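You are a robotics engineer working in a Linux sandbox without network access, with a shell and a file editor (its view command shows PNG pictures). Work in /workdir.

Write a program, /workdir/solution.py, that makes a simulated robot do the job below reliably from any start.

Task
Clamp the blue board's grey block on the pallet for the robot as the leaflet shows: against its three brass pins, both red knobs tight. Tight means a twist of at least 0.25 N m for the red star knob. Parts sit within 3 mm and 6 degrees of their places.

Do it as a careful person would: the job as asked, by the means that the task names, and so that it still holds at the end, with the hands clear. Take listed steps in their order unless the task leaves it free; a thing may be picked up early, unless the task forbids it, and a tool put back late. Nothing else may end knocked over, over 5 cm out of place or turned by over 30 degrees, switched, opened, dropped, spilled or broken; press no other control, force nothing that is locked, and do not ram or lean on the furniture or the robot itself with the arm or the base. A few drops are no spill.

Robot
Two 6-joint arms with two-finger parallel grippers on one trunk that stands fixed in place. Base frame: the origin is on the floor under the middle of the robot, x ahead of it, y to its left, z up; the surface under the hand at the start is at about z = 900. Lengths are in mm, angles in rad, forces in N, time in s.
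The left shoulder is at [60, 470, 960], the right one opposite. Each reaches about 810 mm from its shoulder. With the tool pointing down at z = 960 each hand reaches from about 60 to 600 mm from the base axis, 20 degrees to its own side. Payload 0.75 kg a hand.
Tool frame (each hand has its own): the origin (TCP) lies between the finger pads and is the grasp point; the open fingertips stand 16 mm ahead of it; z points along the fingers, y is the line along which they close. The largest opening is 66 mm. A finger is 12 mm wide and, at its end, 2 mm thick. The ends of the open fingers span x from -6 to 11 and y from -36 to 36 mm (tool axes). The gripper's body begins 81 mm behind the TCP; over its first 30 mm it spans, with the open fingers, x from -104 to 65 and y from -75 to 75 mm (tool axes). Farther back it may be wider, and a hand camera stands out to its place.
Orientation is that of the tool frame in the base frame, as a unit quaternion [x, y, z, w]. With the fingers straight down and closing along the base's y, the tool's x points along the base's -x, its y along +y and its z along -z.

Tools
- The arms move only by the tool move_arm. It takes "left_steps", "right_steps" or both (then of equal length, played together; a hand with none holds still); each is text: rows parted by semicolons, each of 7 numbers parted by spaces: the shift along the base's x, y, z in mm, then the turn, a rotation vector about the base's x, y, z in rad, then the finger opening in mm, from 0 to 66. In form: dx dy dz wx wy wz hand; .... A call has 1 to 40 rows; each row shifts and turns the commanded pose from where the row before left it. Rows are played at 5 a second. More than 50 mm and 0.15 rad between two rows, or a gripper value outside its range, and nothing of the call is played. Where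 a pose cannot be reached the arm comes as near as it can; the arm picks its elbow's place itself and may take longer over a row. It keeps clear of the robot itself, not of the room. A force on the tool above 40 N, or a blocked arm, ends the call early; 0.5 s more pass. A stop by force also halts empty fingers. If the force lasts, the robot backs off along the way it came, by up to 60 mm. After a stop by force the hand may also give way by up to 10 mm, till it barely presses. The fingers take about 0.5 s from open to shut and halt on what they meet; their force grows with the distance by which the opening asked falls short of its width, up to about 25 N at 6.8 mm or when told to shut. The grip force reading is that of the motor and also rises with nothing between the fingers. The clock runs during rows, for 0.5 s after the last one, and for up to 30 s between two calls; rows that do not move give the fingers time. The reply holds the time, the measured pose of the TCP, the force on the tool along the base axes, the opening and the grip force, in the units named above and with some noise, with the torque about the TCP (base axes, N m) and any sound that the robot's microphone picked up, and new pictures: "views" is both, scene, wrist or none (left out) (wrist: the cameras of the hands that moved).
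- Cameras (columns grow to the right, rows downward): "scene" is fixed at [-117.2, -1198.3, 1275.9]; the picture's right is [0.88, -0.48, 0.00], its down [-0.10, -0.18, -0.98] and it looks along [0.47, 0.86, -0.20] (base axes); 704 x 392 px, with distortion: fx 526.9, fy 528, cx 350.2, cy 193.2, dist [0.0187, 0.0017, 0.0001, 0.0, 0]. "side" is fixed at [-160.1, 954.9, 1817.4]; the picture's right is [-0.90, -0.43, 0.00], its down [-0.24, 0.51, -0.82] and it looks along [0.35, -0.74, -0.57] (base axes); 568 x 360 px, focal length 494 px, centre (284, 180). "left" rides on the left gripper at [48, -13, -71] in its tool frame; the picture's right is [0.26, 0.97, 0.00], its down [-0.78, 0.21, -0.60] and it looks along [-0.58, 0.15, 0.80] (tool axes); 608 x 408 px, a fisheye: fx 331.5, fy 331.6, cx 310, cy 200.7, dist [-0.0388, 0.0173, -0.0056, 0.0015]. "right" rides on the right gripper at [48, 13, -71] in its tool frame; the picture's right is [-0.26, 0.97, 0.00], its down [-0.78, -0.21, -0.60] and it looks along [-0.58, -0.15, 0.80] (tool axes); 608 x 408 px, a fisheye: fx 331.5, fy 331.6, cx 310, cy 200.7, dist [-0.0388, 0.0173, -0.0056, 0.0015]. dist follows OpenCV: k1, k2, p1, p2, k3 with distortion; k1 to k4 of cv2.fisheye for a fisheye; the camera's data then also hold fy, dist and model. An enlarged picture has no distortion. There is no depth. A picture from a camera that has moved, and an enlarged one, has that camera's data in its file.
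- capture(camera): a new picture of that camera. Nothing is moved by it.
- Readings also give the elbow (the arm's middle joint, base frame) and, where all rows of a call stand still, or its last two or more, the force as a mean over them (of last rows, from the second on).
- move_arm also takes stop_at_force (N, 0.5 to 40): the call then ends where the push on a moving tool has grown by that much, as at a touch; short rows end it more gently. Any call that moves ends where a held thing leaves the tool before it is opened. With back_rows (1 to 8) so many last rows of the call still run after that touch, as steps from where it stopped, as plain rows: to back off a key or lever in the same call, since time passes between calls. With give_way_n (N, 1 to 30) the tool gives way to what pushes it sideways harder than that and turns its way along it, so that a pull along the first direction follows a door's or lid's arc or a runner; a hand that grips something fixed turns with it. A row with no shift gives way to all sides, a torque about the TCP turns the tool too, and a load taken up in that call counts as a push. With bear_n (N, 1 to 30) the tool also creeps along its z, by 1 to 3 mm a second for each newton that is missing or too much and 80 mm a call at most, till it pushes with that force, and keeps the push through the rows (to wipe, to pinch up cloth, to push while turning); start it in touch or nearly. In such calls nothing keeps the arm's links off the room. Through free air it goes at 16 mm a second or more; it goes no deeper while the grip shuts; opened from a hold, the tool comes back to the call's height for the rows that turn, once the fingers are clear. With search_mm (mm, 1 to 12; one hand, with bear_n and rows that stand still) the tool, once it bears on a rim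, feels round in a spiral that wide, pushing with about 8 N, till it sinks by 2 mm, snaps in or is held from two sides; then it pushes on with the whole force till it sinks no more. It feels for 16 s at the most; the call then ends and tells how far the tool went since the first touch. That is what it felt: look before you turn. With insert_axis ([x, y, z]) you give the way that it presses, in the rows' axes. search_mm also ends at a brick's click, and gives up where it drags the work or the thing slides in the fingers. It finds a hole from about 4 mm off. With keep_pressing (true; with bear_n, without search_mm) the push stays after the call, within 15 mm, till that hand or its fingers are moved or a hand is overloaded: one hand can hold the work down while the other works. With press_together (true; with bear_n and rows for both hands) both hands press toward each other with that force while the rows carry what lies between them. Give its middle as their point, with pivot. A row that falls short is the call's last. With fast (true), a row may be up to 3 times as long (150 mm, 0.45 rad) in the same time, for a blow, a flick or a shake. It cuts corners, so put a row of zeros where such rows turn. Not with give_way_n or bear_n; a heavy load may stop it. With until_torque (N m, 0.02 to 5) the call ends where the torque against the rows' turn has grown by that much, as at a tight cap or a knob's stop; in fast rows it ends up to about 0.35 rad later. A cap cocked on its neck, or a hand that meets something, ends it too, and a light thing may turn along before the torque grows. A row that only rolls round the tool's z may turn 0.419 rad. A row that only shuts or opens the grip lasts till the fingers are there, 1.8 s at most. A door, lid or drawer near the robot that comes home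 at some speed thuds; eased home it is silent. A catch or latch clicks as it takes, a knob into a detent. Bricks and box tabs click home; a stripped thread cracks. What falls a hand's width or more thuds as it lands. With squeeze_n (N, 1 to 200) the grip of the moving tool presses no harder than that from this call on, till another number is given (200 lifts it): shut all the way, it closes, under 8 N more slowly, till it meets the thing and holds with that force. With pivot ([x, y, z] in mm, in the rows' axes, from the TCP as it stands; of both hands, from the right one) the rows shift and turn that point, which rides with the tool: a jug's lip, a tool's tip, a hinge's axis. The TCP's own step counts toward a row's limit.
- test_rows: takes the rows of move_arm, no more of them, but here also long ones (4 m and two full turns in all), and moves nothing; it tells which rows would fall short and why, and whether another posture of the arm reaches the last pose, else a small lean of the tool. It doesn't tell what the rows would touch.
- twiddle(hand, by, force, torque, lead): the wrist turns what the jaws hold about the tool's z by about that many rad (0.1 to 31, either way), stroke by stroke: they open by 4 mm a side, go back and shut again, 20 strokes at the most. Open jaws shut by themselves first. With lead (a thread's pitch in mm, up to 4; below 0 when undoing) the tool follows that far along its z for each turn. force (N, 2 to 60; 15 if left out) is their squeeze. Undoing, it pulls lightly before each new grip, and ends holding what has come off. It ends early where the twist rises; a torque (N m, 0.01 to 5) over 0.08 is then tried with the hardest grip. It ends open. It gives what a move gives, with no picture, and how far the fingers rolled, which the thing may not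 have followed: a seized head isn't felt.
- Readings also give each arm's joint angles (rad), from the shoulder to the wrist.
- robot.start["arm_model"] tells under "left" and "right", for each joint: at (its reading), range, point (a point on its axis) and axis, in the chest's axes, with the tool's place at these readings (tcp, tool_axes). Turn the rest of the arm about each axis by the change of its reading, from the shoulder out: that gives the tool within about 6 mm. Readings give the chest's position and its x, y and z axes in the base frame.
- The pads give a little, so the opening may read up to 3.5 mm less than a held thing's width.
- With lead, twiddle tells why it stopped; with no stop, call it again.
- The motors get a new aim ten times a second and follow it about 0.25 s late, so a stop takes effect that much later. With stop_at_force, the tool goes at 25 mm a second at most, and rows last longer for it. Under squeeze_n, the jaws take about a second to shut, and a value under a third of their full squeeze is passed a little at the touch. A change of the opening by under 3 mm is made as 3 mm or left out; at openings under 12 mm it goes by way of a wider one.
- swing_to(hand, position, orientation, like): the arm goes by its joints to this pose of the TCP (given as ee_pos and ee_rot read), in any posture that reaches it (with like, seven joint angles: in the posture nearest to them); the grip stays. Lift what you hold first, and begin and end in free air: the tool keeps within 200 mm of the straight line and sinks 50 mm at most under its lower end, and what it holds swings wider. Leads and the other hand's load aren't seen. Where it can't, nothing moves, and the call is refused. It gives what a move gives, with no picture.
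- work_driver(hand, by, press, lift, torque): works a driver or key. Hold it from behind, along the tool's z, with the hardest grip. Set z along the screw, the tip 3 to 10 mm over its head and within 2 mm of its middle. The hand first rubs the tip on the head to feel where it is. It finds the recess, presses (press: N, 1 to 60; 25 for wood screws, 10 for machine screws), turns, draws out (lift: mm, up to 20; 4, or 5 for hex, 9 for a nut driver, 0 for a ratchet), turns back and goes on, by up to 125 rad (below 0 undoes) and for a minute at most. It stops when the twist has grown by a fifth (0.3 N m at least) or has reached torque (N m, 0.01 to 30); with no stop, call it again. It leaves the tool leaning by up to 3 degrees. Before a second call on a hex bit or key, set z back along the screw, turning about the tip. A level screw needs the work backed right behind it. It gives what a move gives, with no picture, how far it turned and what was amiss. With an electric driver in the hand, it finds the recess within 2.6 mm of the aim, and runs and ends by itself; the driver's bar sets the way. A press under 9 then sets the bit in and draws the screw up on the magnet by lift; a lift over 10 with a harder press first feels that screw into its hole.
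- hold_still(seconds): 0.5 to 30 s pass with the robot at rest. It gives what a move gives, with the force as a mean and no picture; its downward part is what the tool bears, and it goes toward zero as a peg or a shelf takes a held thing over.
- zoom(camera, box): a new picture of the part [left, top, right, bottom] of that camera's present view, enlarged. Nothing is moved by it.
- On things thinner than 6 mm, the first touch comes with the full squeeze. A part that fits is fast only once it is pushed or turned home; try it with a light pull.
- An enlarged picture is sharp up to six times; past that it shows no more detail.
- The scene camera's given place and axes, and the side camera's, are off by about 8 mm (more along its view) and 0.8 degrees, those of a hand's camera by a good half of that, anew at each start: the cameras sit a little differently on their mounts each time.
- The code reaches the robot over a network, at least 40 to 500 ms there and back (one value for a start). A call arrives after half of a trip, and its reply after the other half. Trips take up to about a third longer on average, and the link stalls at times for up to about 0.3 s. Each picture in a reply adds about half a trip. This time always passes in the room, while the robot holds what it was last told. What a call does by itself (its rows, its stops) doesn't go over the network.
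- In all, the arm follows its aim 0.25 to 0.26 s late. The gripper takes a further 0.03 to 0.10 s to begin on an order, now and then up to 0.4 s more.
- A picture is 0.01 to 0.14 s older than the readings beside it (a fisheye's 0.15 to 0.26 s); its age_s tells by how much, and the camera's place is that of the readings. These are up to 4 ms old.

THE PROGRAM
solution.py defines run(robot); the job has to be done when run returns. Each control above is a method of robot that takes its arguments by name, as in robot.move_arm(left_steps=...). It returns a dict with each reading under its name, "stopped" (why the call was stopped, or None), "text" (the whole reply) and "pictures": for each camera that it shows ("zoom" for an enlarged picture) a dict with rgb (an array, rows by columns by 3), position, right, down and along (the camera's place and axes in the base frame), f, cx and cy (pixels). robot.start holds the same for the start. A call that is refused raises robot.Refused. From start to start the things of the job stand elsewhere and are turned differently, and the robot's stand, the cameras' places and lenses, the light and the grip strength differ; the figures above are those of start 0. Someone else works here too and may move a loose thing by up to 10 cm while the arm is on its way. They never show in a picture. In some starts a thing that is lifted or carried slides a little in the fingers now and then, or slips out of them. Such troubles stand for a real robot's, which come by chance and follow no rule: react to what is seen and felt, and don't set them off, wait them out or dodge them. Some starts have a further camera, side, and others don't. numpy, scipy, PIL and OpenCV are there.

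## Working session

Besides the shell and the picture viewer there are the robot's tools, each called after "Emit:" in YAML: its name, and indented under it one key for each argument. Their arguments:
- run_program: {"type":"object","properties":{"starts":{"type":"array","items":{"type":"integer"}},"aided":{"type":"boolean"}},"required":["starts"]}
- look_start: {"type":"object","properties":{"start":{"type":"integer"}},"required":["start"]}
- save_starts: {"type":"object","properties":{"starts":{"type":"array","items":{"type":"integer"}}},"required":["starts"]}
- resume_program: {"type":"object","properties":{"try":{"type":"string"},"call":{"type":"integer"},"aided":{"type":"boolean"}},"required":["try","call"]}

Start 0 reads:
t: 0.0
left_ee_pos: [300.8, 470.1, 1157.1]
left_ee_rot: [0.001, 1.0, -0.001, -0.006]
left_force: [-0.8, 0.5, 0.4]
left_ft_torque: [0.0, 0.01, 0.0]
left_gripper_width: 66.1
left_grasp_force: 0.1
left_joint angles: [-0.002, -0.333, 0.0, 1.587, 0.002, 1.901, -0.003]
left_elbow: [17.9, 470.1, 1263.0]
right_ee_pos: [294.0, -379.9, 1197.1]
right_ee_rot: [-0.001, 1.0, -0.002, -0.006]
right_force: [-0.1, -0.1, 0.1]
right_ft_torque: [-0.04, 0.03, 0.0]
right_gripper_width: 66.1
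right_grasp_force: 0.0
right_joint angles: [0.367, -0.25, 0.0, 1.367, 0.002, 2.037, 0.365]
right_elbow: [45.0, -476.0, 1264.8]
chest position: [-0.2, 0.2, 959.9]
chest axes: [[1.0, 0.0, 0.0], [0.0, 1.0, 0.0], [0.0, 0.0, 1.0]]
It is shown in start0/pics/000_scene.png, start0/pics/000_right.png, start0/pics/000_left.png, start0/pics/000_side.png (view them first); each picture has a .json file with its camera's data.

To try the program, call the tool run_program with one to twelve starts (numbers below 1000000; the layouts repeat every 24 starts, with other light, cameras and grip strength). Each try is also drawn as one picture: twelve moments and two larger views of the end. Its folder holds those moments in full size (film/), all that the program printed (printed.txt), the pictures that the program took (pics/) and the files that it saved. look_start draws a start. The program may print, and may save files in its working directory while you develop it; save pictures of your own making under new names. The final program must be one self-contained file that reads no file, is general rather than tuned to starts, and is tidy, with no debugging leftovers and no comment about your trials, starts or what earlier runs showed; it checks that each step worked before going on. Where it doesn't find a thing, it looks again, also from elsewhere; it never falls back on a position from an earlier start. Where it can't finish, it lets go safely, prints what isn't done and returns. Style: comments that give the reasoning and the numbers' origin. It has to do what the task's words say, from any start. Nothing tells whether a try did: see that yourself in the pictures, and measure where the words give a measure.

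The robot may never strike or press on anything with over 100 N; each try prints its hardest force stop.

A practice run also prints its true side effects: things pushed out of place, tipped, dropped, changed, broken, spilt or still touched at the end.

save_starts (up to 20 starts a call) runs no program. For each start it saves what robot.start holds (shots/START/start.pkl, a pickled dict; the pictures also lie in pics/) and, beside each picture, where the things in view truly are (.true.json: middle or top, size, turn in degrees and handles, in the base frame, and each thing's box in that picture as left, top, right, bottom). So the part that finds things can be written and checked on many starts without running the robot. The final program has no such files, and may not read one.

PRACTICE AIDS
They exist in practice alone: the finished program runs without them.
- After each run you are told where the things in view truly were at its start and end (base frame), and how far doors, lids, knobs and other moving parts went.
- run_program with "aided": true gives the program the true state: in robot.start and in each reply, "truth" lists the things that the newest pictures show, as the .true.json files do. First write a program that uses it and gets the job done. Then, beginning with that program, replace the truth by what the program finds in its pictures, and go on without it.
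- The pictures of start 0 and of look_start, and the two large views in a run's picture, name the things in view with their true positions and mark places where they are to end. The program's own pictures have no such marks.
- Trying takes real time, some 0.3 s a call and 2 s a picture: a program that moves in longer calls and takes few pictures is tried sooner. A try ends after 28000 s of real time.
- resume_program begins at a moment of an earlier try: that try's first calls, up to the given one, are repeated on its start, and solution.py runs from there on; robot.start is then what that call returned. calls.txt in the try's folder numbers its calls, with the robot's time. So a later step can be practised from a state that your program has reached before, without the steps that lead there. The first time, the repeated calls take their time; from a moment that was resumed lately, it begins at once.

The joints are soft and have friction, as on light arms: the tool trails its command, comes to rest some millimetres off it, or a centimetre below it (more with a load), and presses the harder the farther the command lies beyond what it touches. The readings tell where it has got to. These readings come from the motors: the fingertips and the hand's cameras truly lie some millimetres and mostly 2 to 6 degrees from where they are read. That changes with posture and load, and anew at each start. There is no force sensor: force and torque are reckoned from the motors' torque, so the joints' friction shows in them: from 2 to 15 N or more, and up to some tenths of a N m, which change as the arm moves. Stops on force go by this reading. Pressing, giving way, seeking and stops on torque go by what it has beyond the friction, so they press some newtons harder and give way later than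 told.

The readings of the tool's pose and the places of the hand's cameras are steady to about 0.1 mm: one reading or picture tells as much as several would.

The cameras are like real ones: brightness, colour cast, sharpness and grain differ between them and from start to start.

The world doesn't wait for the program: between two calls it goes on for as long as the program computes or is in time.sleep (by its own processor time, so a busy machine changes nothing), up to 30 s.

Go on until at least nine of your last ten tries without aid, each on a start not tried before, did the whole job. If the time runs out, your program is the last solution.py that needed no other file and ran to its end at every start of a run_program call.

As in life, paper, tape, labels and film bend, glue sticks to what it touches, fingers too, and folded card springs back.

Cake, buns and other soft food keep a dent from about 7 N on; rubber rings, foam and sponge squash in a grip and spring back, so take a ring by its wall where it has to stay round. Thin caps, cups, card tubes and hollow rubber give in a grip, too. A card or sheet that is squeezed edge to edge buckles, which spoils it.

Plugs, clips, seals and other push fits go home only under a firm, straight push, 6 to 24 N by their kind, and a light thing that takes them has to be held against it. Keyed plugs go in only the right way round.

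```bash
cd /workdir; ls -laR . | head -50; for f in start0/pics/*.json; do echo $f; cat $f; echo; done; nproc; python3 -c "import cv2, scipy, numpy; print(cv2.__version__, scipy.__version__, numpy.__version__)"
```

```text
.:
total 16
drwxr-xr-x  4 agent agent 4096 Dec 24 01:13 .
drwxr-xr-x 22 root  root  4096 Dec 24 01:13 ..
drwxr-xr-x  2 agent agent 4096 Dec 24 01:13 pics
drwxr-xr-x  3 agent agent 4096 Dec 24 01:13 start0

./pics:
total 8
drwxr-xr-x 2 agent agent 4096 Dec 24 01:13 .
drwxr-xr-x 4 agent agent 4096 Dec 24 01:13 ..

./start0:
total 12
drwxr-xr-x 3 agent agent 4096 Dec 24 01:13 .
drwxr-xr-x 4 agent agent 4096 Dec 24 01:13 ..
drwxr-xr-x 2 agent agent 4096 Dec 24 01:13 pics

./start0/pics:
total 1356
drwxr-xr-x 2 agent agent   4096 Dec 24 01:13 .
drwxr-xr-x 3 agent agent   4096 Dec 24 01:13 ..
-rw-r--r-- 1 agent agent    273 Jan  1  1970 000_left.json
-rw-r--r-- 1 agent agent 303671 Jan  1  1970 000_left.png
-rw-r--r-- 1 agent agent    275 Jan  1  1970 000_right.json
-rw-r--r-- 1 agent agent 331869 Jan  1  1970 000_right.png
-rw-r--r-- 1 agent agent    273 Jan  1  1970 000_scene.json
-rw-r--r-- 1 agent agent 401115 Jan  1  1970 000_scene.png
-rw-r--r-- 1 agent agent    198 Jan  1  1970 000_side.json
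-rw-r--r-- 1 agent agent 317608 Jan  1  1970 000_side.png
start0/pics/000_left.json
{"position": [252.5, 458.3, 1227.9], "right": [-0.2536, 0.9673, 0.0004], "down": [0.7833, 0.2051, 0.5869], "along": [0.5676, 0.1492, -0.8097], "f": 331.5, "cx": 310.0, "cy": 200.7, "fy": 331.6, "dist": [-0.0388, 0.0173, -0.0056, 0.0015], "model": "fisheye", "age_s": 0.229}
start0/pics/000_right.json
{"position": [247.4, -366.3, 1267.6], "right": [0.2565, 0.9666, -0.0075], "down": [0.7831, -0.2033, 0.5877], "along": [0.5665, -0.1566, -0.809], "f": 331.5, "cx": 310.0, "cy": 200.7, "fy": 331.6, "dist": [-0.0388, 0.0173, -0.0056, 0.0015], "model": "fisheye", "age_s": 0.238}
start0/pics/000_scene.json
{"position": [-117.2, -1198.3, 1275.9], "right": [0.8768, -0.4809, 0.0], "down": [-0.0978, -0.1784, -0.9791], "along": [0.4709, 0.8584, -0.2034], "f": 526.9, "cx": 350.2, "cy": 193.2, "fy": 528.0, "dist": [0.0187, 0.0017, 0.0001, 0.0, 0], "model": "radial", "age_s": 0.043}
start0/pics/000_side.json
{"position": [-160.1, 954.9, 1817.4], "right": [-0.9036, -0.4284, 0.0], "down": [-0.2436, 0.5138, -0.8226], "along": [0.3524, -0.7433, -0.5686], "f": 494.5, "cx": 284.0, "cy": 180.0, "age_s": 0.039}
2
4.12.0 1.16.1 2.3.5
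```

View /workdir/start0/pics/000_scene.png

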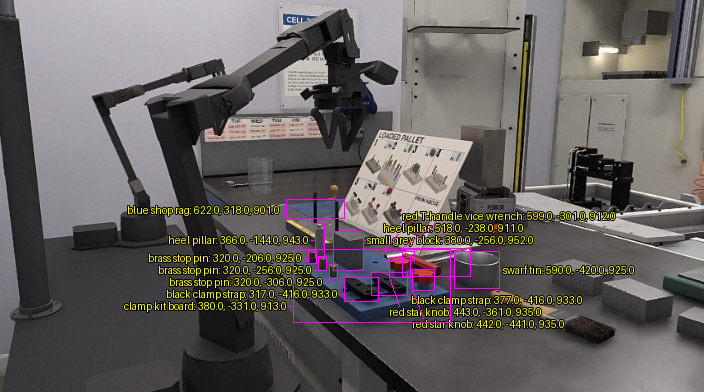

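View /workdir/start0/pics/000_right.png

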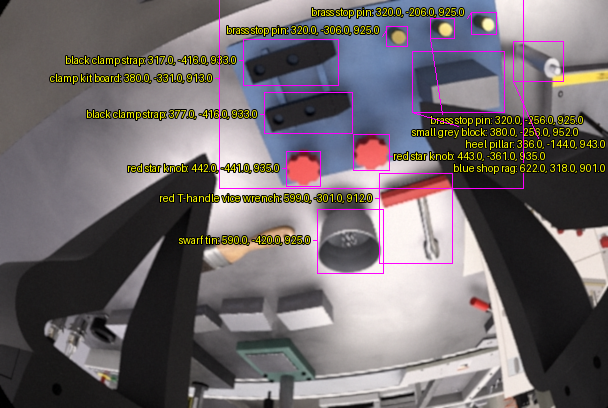

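View /workdir/start0/pics/000_left.png

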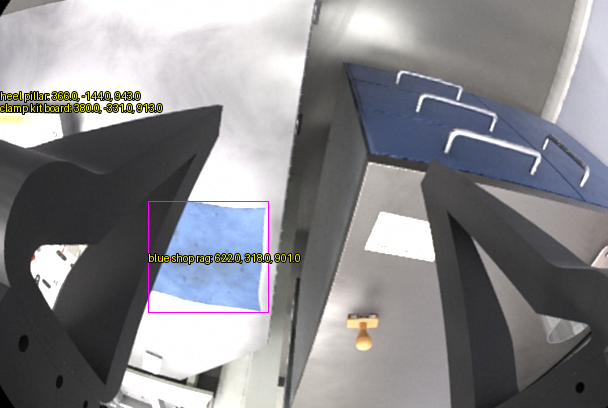

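View /workdir/start0/pics/000_side.png

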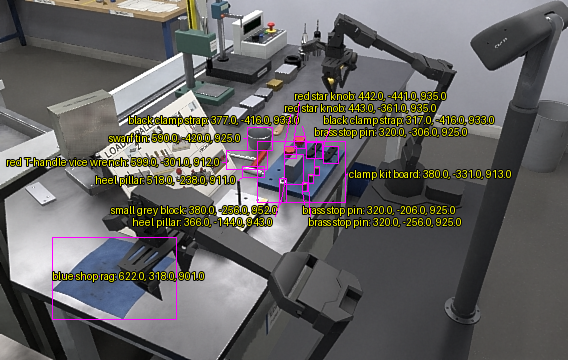

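Emit:
save_starts:
  starts: [0,1,2,3,4,5,6,7,8,9,10,11]

```text
shots/0: start.pkl, pics/000_scene.true.json, pics/000_right.true.json, pics/000_left.true.json, pics/000_side.true.json
shots/1: start.pkl, pics/000_scene.true.json, pics/000_right.true.json, pics/000_left.true.json, pics/000_side.true.json
shots/2: start.pkl, pics/000_scene.true.json, pics/000_right.true.json, pics/000_left.true.json, pics/000_side.true.json
shots/3: start.pkl, pics/000_scene.true.json, pics/000_right.true.json, pics/000_left.true.json, pics/000_side.true.json
shots/4: start.pkl, pics/000_scene.true.json, pics/000_right.true.json, pics/000_left.true.json, pics/000_side.true.json
shots/5: start.pkl, pics/000_scene.true.json, pics/000_right.true.json, pics/000_left.true.json, pics/000_side.true.json
shots/6: start.pkl, pics/000_scene.true.json, pics/000_right.true.json, pics/000_left.true.json, pics/000_side.true.json
shots/7: start.pkl, pics/000_scene.true.json, pics/000_right.true.json, pics/000_left.true.json, pics/000_side.true.json
shots/8: start.pkl, pics/000_scene.true.json, pics/000_right.true.json, pics/000_left.true.json, pics/000_side.true.json
shots/9: start.pkl, pics/000_scene.true.json, pics/000_right.true.json, pics/000_left.true.json, pics/000_side.true.json
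shots/10: start.pkl, pics/000_scene.true.json, pics/000_right.true.json, pics/000_left.true.json, pics/000_side.true.json
shots/11: start.pkl, pics/000_scene.true.json, pics/000_right.true.json, pics/000_left.true.json, pics/000_side.true.json
```

```bash
cd /workdir; cat > solution.py <<'E'
import pickle
def run(robot):
    print(robot.start['text'])
    print(robot.start.keys())
    r=robot.zoom(camera='scene',box=[340,120,480,250])
    print(r['text'])
    r=robot.zoom(camera='scene',box=[260,180,460,320])
    r=robot.zoom(camera='side',box=[100,90,230,200])
    r=robot.zoom(camera='side',box=[200,130,350,240])
    r=robot.zoom(camera='right',box=[220,0,600,200])
E
```

```text
(no output)
```

Emit:
run_program:
  starts: [0]
  aided: true

```text
start 0: the program ran to its end; ended at 1 s after 5 calls; force stops 0; side effects: none; picture: runs/002_start0/film.png
truly, at the start (base frame, mm): brass stop pin middle [320.0, -206.0, 925.0], turned -90.0 degrees; brass stop pin middle [320.0, -256.0, 925.0], turned -90.0 degrees; brass stop pin middle [320.0, -306.0, 925.0], turned -90.0 degrees; small grey block middle [380.0, -256.0, 952.0], turned -90.0 degrees; heel pillar middle [518.0, -238.0, 911.0], turned 90.0 degrees; black clamp strap middle [317.0, -416.0, 933.0], turned -90.0 degrees; heel pillar middle [366.0, -144.0, 943.0], turned 112.0 degrees; black clamp strap middle [377.0, -416.0, 933.0], turned -90.0 degrees; red star knob middle [443.0, -361.0, 935.0], turned -90.0 degrees; red star knob middle [442.0, -441.0, 935.0], turned -90.0 degrees; clamp kit board middle [380.0, -331.0, 913.0], turned -90.0 degrees; red T-handle vice wrench middle [599.0, -301.0, 912.0], turned -85.0 degrees; swarf tin middle [590.0, -420.0, 925.0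], turned -90.0 degrees; blue shop rag middle [622.0, 318.0, 901.0], its own corners [[506.0, 427.0, 901.0], [512.0, 209.0, 901.0], [732.0, 214.0, 901.0], [726.0, 432.0, 901.0]], 100% lying open
truly, at the end (base frame, mm): brass stop pin middle [320.0, -206.0, 925.0], turned -90.0 degrees; brass stop pin middle [320.0, -256.0, 925.0], turned -90.0 degrees; brass stop pin middle [320.0, -306.0, 925.0], turned -90.0 degrees; small grey block middle [380.0, -256.0, 952.0], turned -90.0 degrees; heel pillar middle [518.0, -238.0, 911.0], turned 90.0 degrees; black clamp strap middle [317.0, -416.0, 933.0], turned -90.0 degrees; heel pillar middle [366.0, -144.0, 943.0], turned 112.0 degrees; black clamp strap middle [377.0, -416.0, 933.0], turned -90.0 degrees; red star knob middle [443.0, -361.0, 935.0], turned -90.0 degrees; red star knob middle [442.0, -441.0, 935.0], turned -90.0 degrees; clamp kit board middle [380.0, -331.0, 913.0], turned -90.0 degrees; red T-handle vice wrench middle [599.0, -301.0, 912.0], turned -85.0 degrees; swarf tin middle [590.0, -420.0, 925.0], turned -90.0 degrees; swarf curl middle [583.0, -423.0, 909.0], turned -93.0 degrees; swarf curl middle [597.0, -420.0, 909.0], turned -87.0 degrees; swarf curl middle [610.0, -423.0, 909.0], turned -81.0 degrees
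t: 0.0
left_ee_pos: [300.8, 470.1, 1157.1]
left_ee_rot: [0.001, 1.0, -0.001, -0.006]
left_force: [-0.8, 0.5, 0.4]
left_ft_torque: [0.0, 0.01, 0.0]
left_gripper_width: 66.1
left_grasp_force: 0.1
left_joint angles: [-0.002, -0.333, 0.0, 1.587, 0.002, 1.901, -0.003]
left_elbow: [17.9, 470.1, 1263.0]
right_ee_pos: [294.0, -379.9, 1197.1]
right_ee_rot: [-0.001, 1.0, -0.002, -0.006]
right_force: [-0.1, -0.1, 0.1]
right_ft_torque: [-0.04, 0.03, 0.0]
right_gripper_width: 66.1
right_grasp_force: 0.0
right_joint angles: [0.367, -0.25, 0.0, 1.367, 0.002, 2.037, 0.365]
right_elbow: [45.0, -476.0, 1264.8]
chest position: [-0.2, 0.2, 959.9]
chest axes: [[1.0, 0.0, 0.0], [0.0, 1.0, 0.0], [0.0, 0.0, 1.0]]
dict_keys(['stopped', 'text', 't', 'left_ee_pos', 'left_ee_rot', 'left_force', 'left_ft_torque', 'left_gripper_width', 'left_grasp_force', 'left_joint angles', 'left_elbow', 'right_ee_pos', 'right_ee_rot', 'right_force', 'right_ft_torque', 'right_gripper_width', 'right_grasp_force', 'right_joint angles', 'right_elbow', 'chest position', 'chest axes', 'truth', 'pictures', 'arm_model'])
3.01 times; it has an f, cx and cy of its own
```

```bash
cd /workdir; ls -R runs shots/0; cat shots/0/pics/000_scene.true.json; python3 -c "
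import pickle
d=pickle.load(open('shots/0/start.pkl','rb'))
print(d['arm_model']); print({k:(v if k!='rgb' else v.shape) for k,v in d['pictures']['right'].items()})"; cat runs/002*/pics/*.json
```

```text
runs:
002_start0

runs/002_start0:
calls.txt
film
film.png
pics
printed.txt
solution.py

runs/002_start0/film:
00_0s.png
01_0s.png
02_0s.png
03_0s.png
04_0s.png
05_0s.png
06_1s.png
07_1s.png
08_1s.png
09_1s.png
10_1s.png
11_1s.png

runs/002_start0/pics:
000_left.json
000_left.png
000_right.json
000_right.png
000_scene.json
000_scene.png
000_side.json
000_side.png
001_zoom.json
001_zoom.png
002_zoom.json
002_zoom.png
003_zoom.json
003_zoom.png
004_zoom.json
004_zoom.png
005_zoom.json
005_zoom.png

shots/0:
pics
start.pkl

shots/0/pics:
000_left.json
000_left.png
000_left.true.json
000_right.json
000_right.png
000_right.true.json
000_scene.json
000_scene.png
000_scene.true.json
000_side.json
000_side.png
000_side.true.json
{"time_s": 0.0, "things": [{"name": "brass stop pin", "centre": [320.0, -206.0, 925.0], "size": [16.0, 16.0, 38.0], "yaw": -90.0, "tilt": 0, "foot_top_z": [906.0, 944.0], "box": [308, 250, 316, 263]}, {"name": "brass stop pin", "centre": [320.0, -256.0, 925.0], "size": [16.0, 16.0, 38.0], "yaw": -90.0, "tilt": 0, "foot_top_z": [906.0, 944.0], "box": [318, 256, 326, 270]}, {"name": "brass stop pin", "centre": [320.0, -306.0, 925.0], "size": [16.0, 16.0, 38.0], "yaw": -90.0, "tilt": 0, "foot_top_z": [906.0, 944.0], "box": [329, 264, 337, 278]}, {"name": "small grey block", "centre": [380.0, -256.0, 952.0], "size": [72.0, 34.0, 64.0], "yaw": -90.0, "tilt": 0, "foot_top_z": [920.0, 984.0], "box": [333, 231, 363, 270]}, {"name": "heel pillar", "centre": [518.0, -238.0, 911.0], "size": [22.0, 22.0, 86.0], "yaw": 90.0, "tilt": 90, "foot_top_z": [898.0, 924.0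], "box": [383, 251, 414, 260]}, {"name": "black clamp strap", "centre": [317.0, -416.0, 933.0], "size": [92.0, 26.0, 12.0], "yaw": -90.0, "tilt": 0, "foot_top_z": [927.0, 939.0], "box": [344, 277, 378, 301]}, {"name": "heel pillar", "centre": [366.0, -144.0, 943.0], "size": [22.0, 22.0, 86.0], "yaw": 112.0, "tilt": 0, "foot_top_z": [900.0, 986.0], "box": [315, 223, 324, 257]}, {"name": "black clamp strap", "centre": [377.0, -416.0, 933.0], "size": [92.0, 26.0, 12.0], "yaw": -90.0, "tilt": 0, "foot_top_z": [927.0, 939.0], "box": [371, 272, 407, 295]}, {"name": "red star knob", "centre": [443.0, -361.0, 935.0], "size": [39.0, 39.0, 30.0], "yaw": -90.0, "tilt": 0, "foot_top_z": [920.0, 950.0], "box": [389, 257, 410, 277]}, {"name": "red star knob", "centre": [442.0, -441.0, 935.0], "size": [39.0, 39.0, 30.0], "yaw": -90.0, "tilt": 0, "foot_top_z": [920.0, 950.0], "box": [412, 269, 434, 290]}, {"name": "clamp kit board", "centre": [380.0, -331.0, 913.0], "size": [300.0, 190.0, 27.0], "yaw": -90.0, "tilt": 0, "foot_top_z": [900.0, 927.0], "box": [293, 249, 450, 322]}, {"name": "red T-handle vice wrench", "centre": [599.0, -301.0, 912.0], "size": [110.0, 152.0, 25.0], "yaw": -85.0, "tilt": 1, "foot_top_z": [899.0, 925.0], "box": [402, 248, 470, 276]}, {"name": "swarf tin", "centre": [590.0, -420.0, 925.0], "size": [90.0, 88.0, 50.0], "yaw": -90.0, "tilt": 0, "foot_top_z": [900.0, 950.0], "box": [454, 251, 499, 288]}, {"name": "blue shop rag", "centre": [622.0, 318.0, 901.0], "corners": [[732.0, 214.0, 901.0], [726.0, 432.0, 901.0], [506.0, 427.0, 901.0], [512.0, 209.0, 901.0]], "top_z": 902.0, "own_corners": [[506.0, 427.0, 901.0], [512.0, 209.0, 901.0], [732.0, 214.0, 901.0], [726.0, 432.0, 901.0]], "lies_open": 1.0, "box": [286, 199, 344, 218]}]}{'left': {'at': [-0.00192, -0.33336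, 0.0, 1.58633, 0.0014, 1.90066, -0.00332], 'range': [[-3.05433, 3.05433], [-1.81514, 1.22173], [0.0, 0.0], [0.03491, 3.10669], [-3.05433, 3.05433], [-1.8326, 2.19911], [-3.05433, 3.05433]], 'point': [[60.0, 470.0, -48.1], [60.0, 470.0, 0.0], [60.0, 470.0, 0.0], [18.1, 469.9, 303.0], [208.1, 470.3, 365.5], [303.1, 470.4, 396.7], [301.8, 470.3, 292.0]], 'axis': [[0.0, 0.0, -1.0], [-0.0018, 1.0, 0.0], [0.0, 0.0, 0.0], [-0.0018, 1.0, 0.0], [-0.95, -0.0017, -0.3124], [-0.0014, 1.0, -0.0013], [0.0121, 0.0014, 0.9999]], 'slides': [False, False, False, False, False, False, False], 'tcp': [300.8, 470.2, 197.0], 'tool_axes': [[-0.9999, 0.0012, 0.0113], [0.0012, 1.0, -0.0014], [-0.0113, -0.0014, -0.9999]]}, 'right': {'at': [0.36652, -0.24976, 0.0, 1.36747, 0.00209, 2.03715, 0.36547], 'range': [[-3.05433, 3.05433], [-1.81514, 1.22173], [0.0, 0.0], [0.03491, 3.10669], [-3.05433, 3.05433], [-1.8326, 2.19911], [-3.05433, 3.05433]], 'point': [[60.0, -470.0, -48.0], [60.0, -470.0, 0.0], [60.0, -470.0, 0.0], [44.7, -475.9, 305.4], [212.5, -411.4, 393.0], [296.5, -379.2, 436.7], [295.1, -379.5, 332.0]], 'axis': [[0.0, 0.0, 1.0], [-0.3584, 0.9336, 0.0], [0.0, 0.0, 0.0], [-0.3584, 0.9336, 0.0], [0.8394, 0.3222, 0.4377], [-0.3592, 0.9332, 0.0019], [-0.0131, -0.003, -0.9999]], 'slides': [False, False, False, False, False, False, False], 'tcp': [294.0, -379.8, 237.0], 'tool_axes': [[-0.9999, -0.0011, 0.0123], [-0.0011, 1.0, -0.0029], [-0.0123, -0.003, -0.9999]]}}
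{'position': array([ 247.4, -366.3, 1267.6]), 'right': array([ 0.2565,  0.9666, -0.0075]), 'down': array([ 0.7831, -0.2033,  0.5877]), 'along': array([ 0.5665, -0.1566, -0.809 ]), 'f': 331.5, 'cx': 310.0, 'cy': 200.7, 'fy': 331.6, 'dist': array([-0.0388,  0.0173, -0.0056,  0.0015]), 'model': 'fisheye', 'age_s': 0.238, 'rgb': (408, 608, 3)}
{"position": [252.5, 458.3, 1227.9], "right": [-0.2536, 0.9673, 0.0004], "down": [0.7833, 0.2051, 0.5869], "along": [0.5676, 0.1492, -0.8097], "f": 331.5, "cx": 310.0, "cy": 200.7, "fy": 331.6, "dist": [-0.0388, 0.0173, -0.0056, 0.0015], "model": "fisheye", "age_s": 0.229}{"position": [247.4, -366.3, 1267.6], "right": [0.2565, 0.9666, -0.0075], "down": [0.7831, -0.2033, 0.5877], "along": [0.5665, -0.1566, -0.809], "f": 331.5, "cx": 310.0, "cy": 200.7, "fy": 331.6, "dist": [-0.0388, 0.0173, -0.0056, 0.0015], "model": "fisheye", "age_s": 0.238}{"position": [-117.2, -1198.3, 1275.9], "right": [0.8768, -0.4809, 0.0], "down": [-0.0978, -0.1784, -0.9791], "along": [0.4709, 0.8584, -0.2034], "f": 526.9, "cx": 350.2, "cy": 193.2, "fy": 528.0, "dist": [0.0187, 0.0017, 0.0001, 0.0, 0], "model": "radial", "age_s": 0.043}{"position": [-160.1, 954.9, 1817.4], "right": [-0.9036, -0.4284, 0.0], "down": [-0.2436, 0.5138, -0.8226], "along": [0.3524, -0.7433, -0.5686], "f": 494.5, "cx": 284.0, "cy": 180.0, "age_s": 0.039}{"position": [-117.2, -1198.3, 1275.9], "right": [0.8768, -0.4809, 0.0], "down": [-0.0978, -0.1784, -0.9791], "along": [0.4709, 0.8584, -0.2034], "f": 1586.7, "cx": 172.1, "cy": 219.7, "age_s": 0.017}{"position": [-117.2, -1198.3, 1275.9], "right": [0.8768, -0.4809, 0.0], "down": [-0.0978, -0.1784, -0.9791], "along": [0.4709, 0.8584, -0.2034], "f": 1474.2, "cx": 324.5, "cy": 36.7, "age_s": 0.034}{"position": [-160.1, 954.9, 1817.4], "right":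 [-0.9036, -0.4284, 0.0], "down": [-0.2436, 0.5138, -0.8226], "along": [0.3524, -0.7433, -0.5686], "f": 1618.5, "cx": 673.5, "cy": 294.5, "age_s": 0.037}{"position": [-160.1, 954.9, 1817.4], "right": [-0.9036, -0.4284, 0.0], "down": [-0.2436, 0.5138, -0.8226], "along": [0.3524, -0.7433, -0.5686], "f": 1618.5, "cx": 313.5, "cy": 163.6, "age_s": 0.031}{"position": [247.4, -366.3, 1267.6], "right": [0.2565, 0.9665, -0.0076], "down": [0.7832, -0.2033, 0.5877], "along": [0.5664, -0.1567, -0.8091], "f": 316.5, "cx": 103.0, "cy": 478.7, "age_s": 0.237}
```

View /workdir/runs/002_start0/film.png

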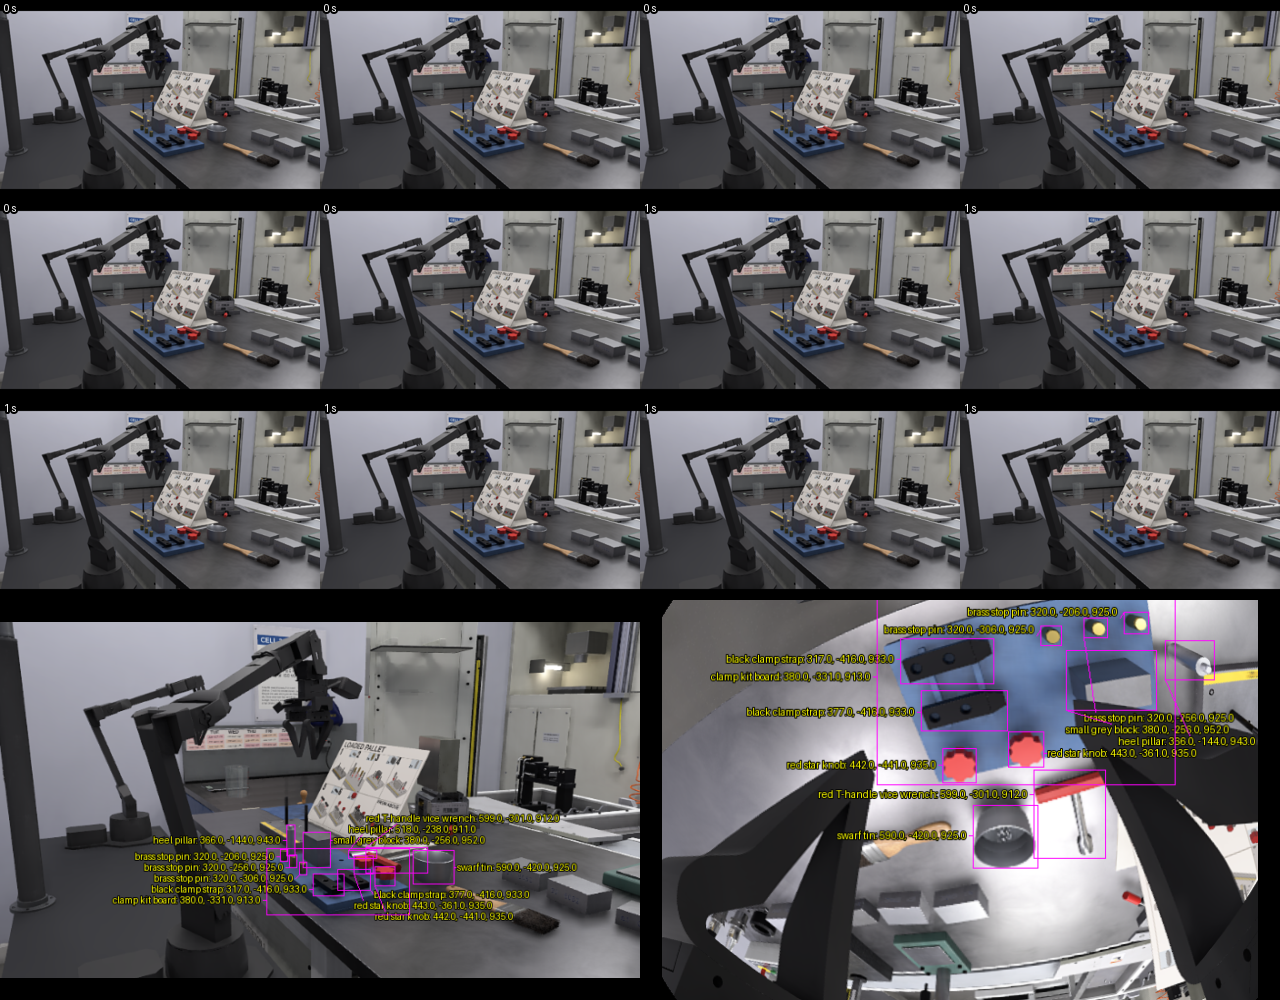

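```bash
cd /workdir; cat > mont.py <<'E'
import sys
from PIL import Image, ImageDraw
def mont(files,out,cols=2,scale=1.0):
    ims=[Image.open(f).convert('RGB') for f in files]
    ims=[i.resize((int(i.width*scale),int(i.height*scale)),Image.LANCZOS) for i in ims]
    w=max(i.width for i in ims);h=max(i.height for i in ims)
    rows=(len(ims)+cols-1)//cols
    M=Image.new('RGB',(w*cols,h*rows))
    for k,i in enumerate(ims):
        ImageDraw.Draw(i).text((3,3),'/'.join(files[k].split('/')[-3:]),fill=(0,255,0))
        M.paste(i,(w*(k%cols),h*(k//cols)))
    M.save(out)
if __name__=='__main__':
    mont(sys.argv[4:],sys.argv[1],int(sys.argv[2]),float(sys.argv[3]))
E
python3 mont.py m.png 2 1.4 runs/002*/pics/*zoom.png; python3 mont.py m2.png 3 0.8 shots/{0,1,2,3,4,5,6,7,8,9,10,11}/pics/000_scene.png
```

```text
(no output)
```

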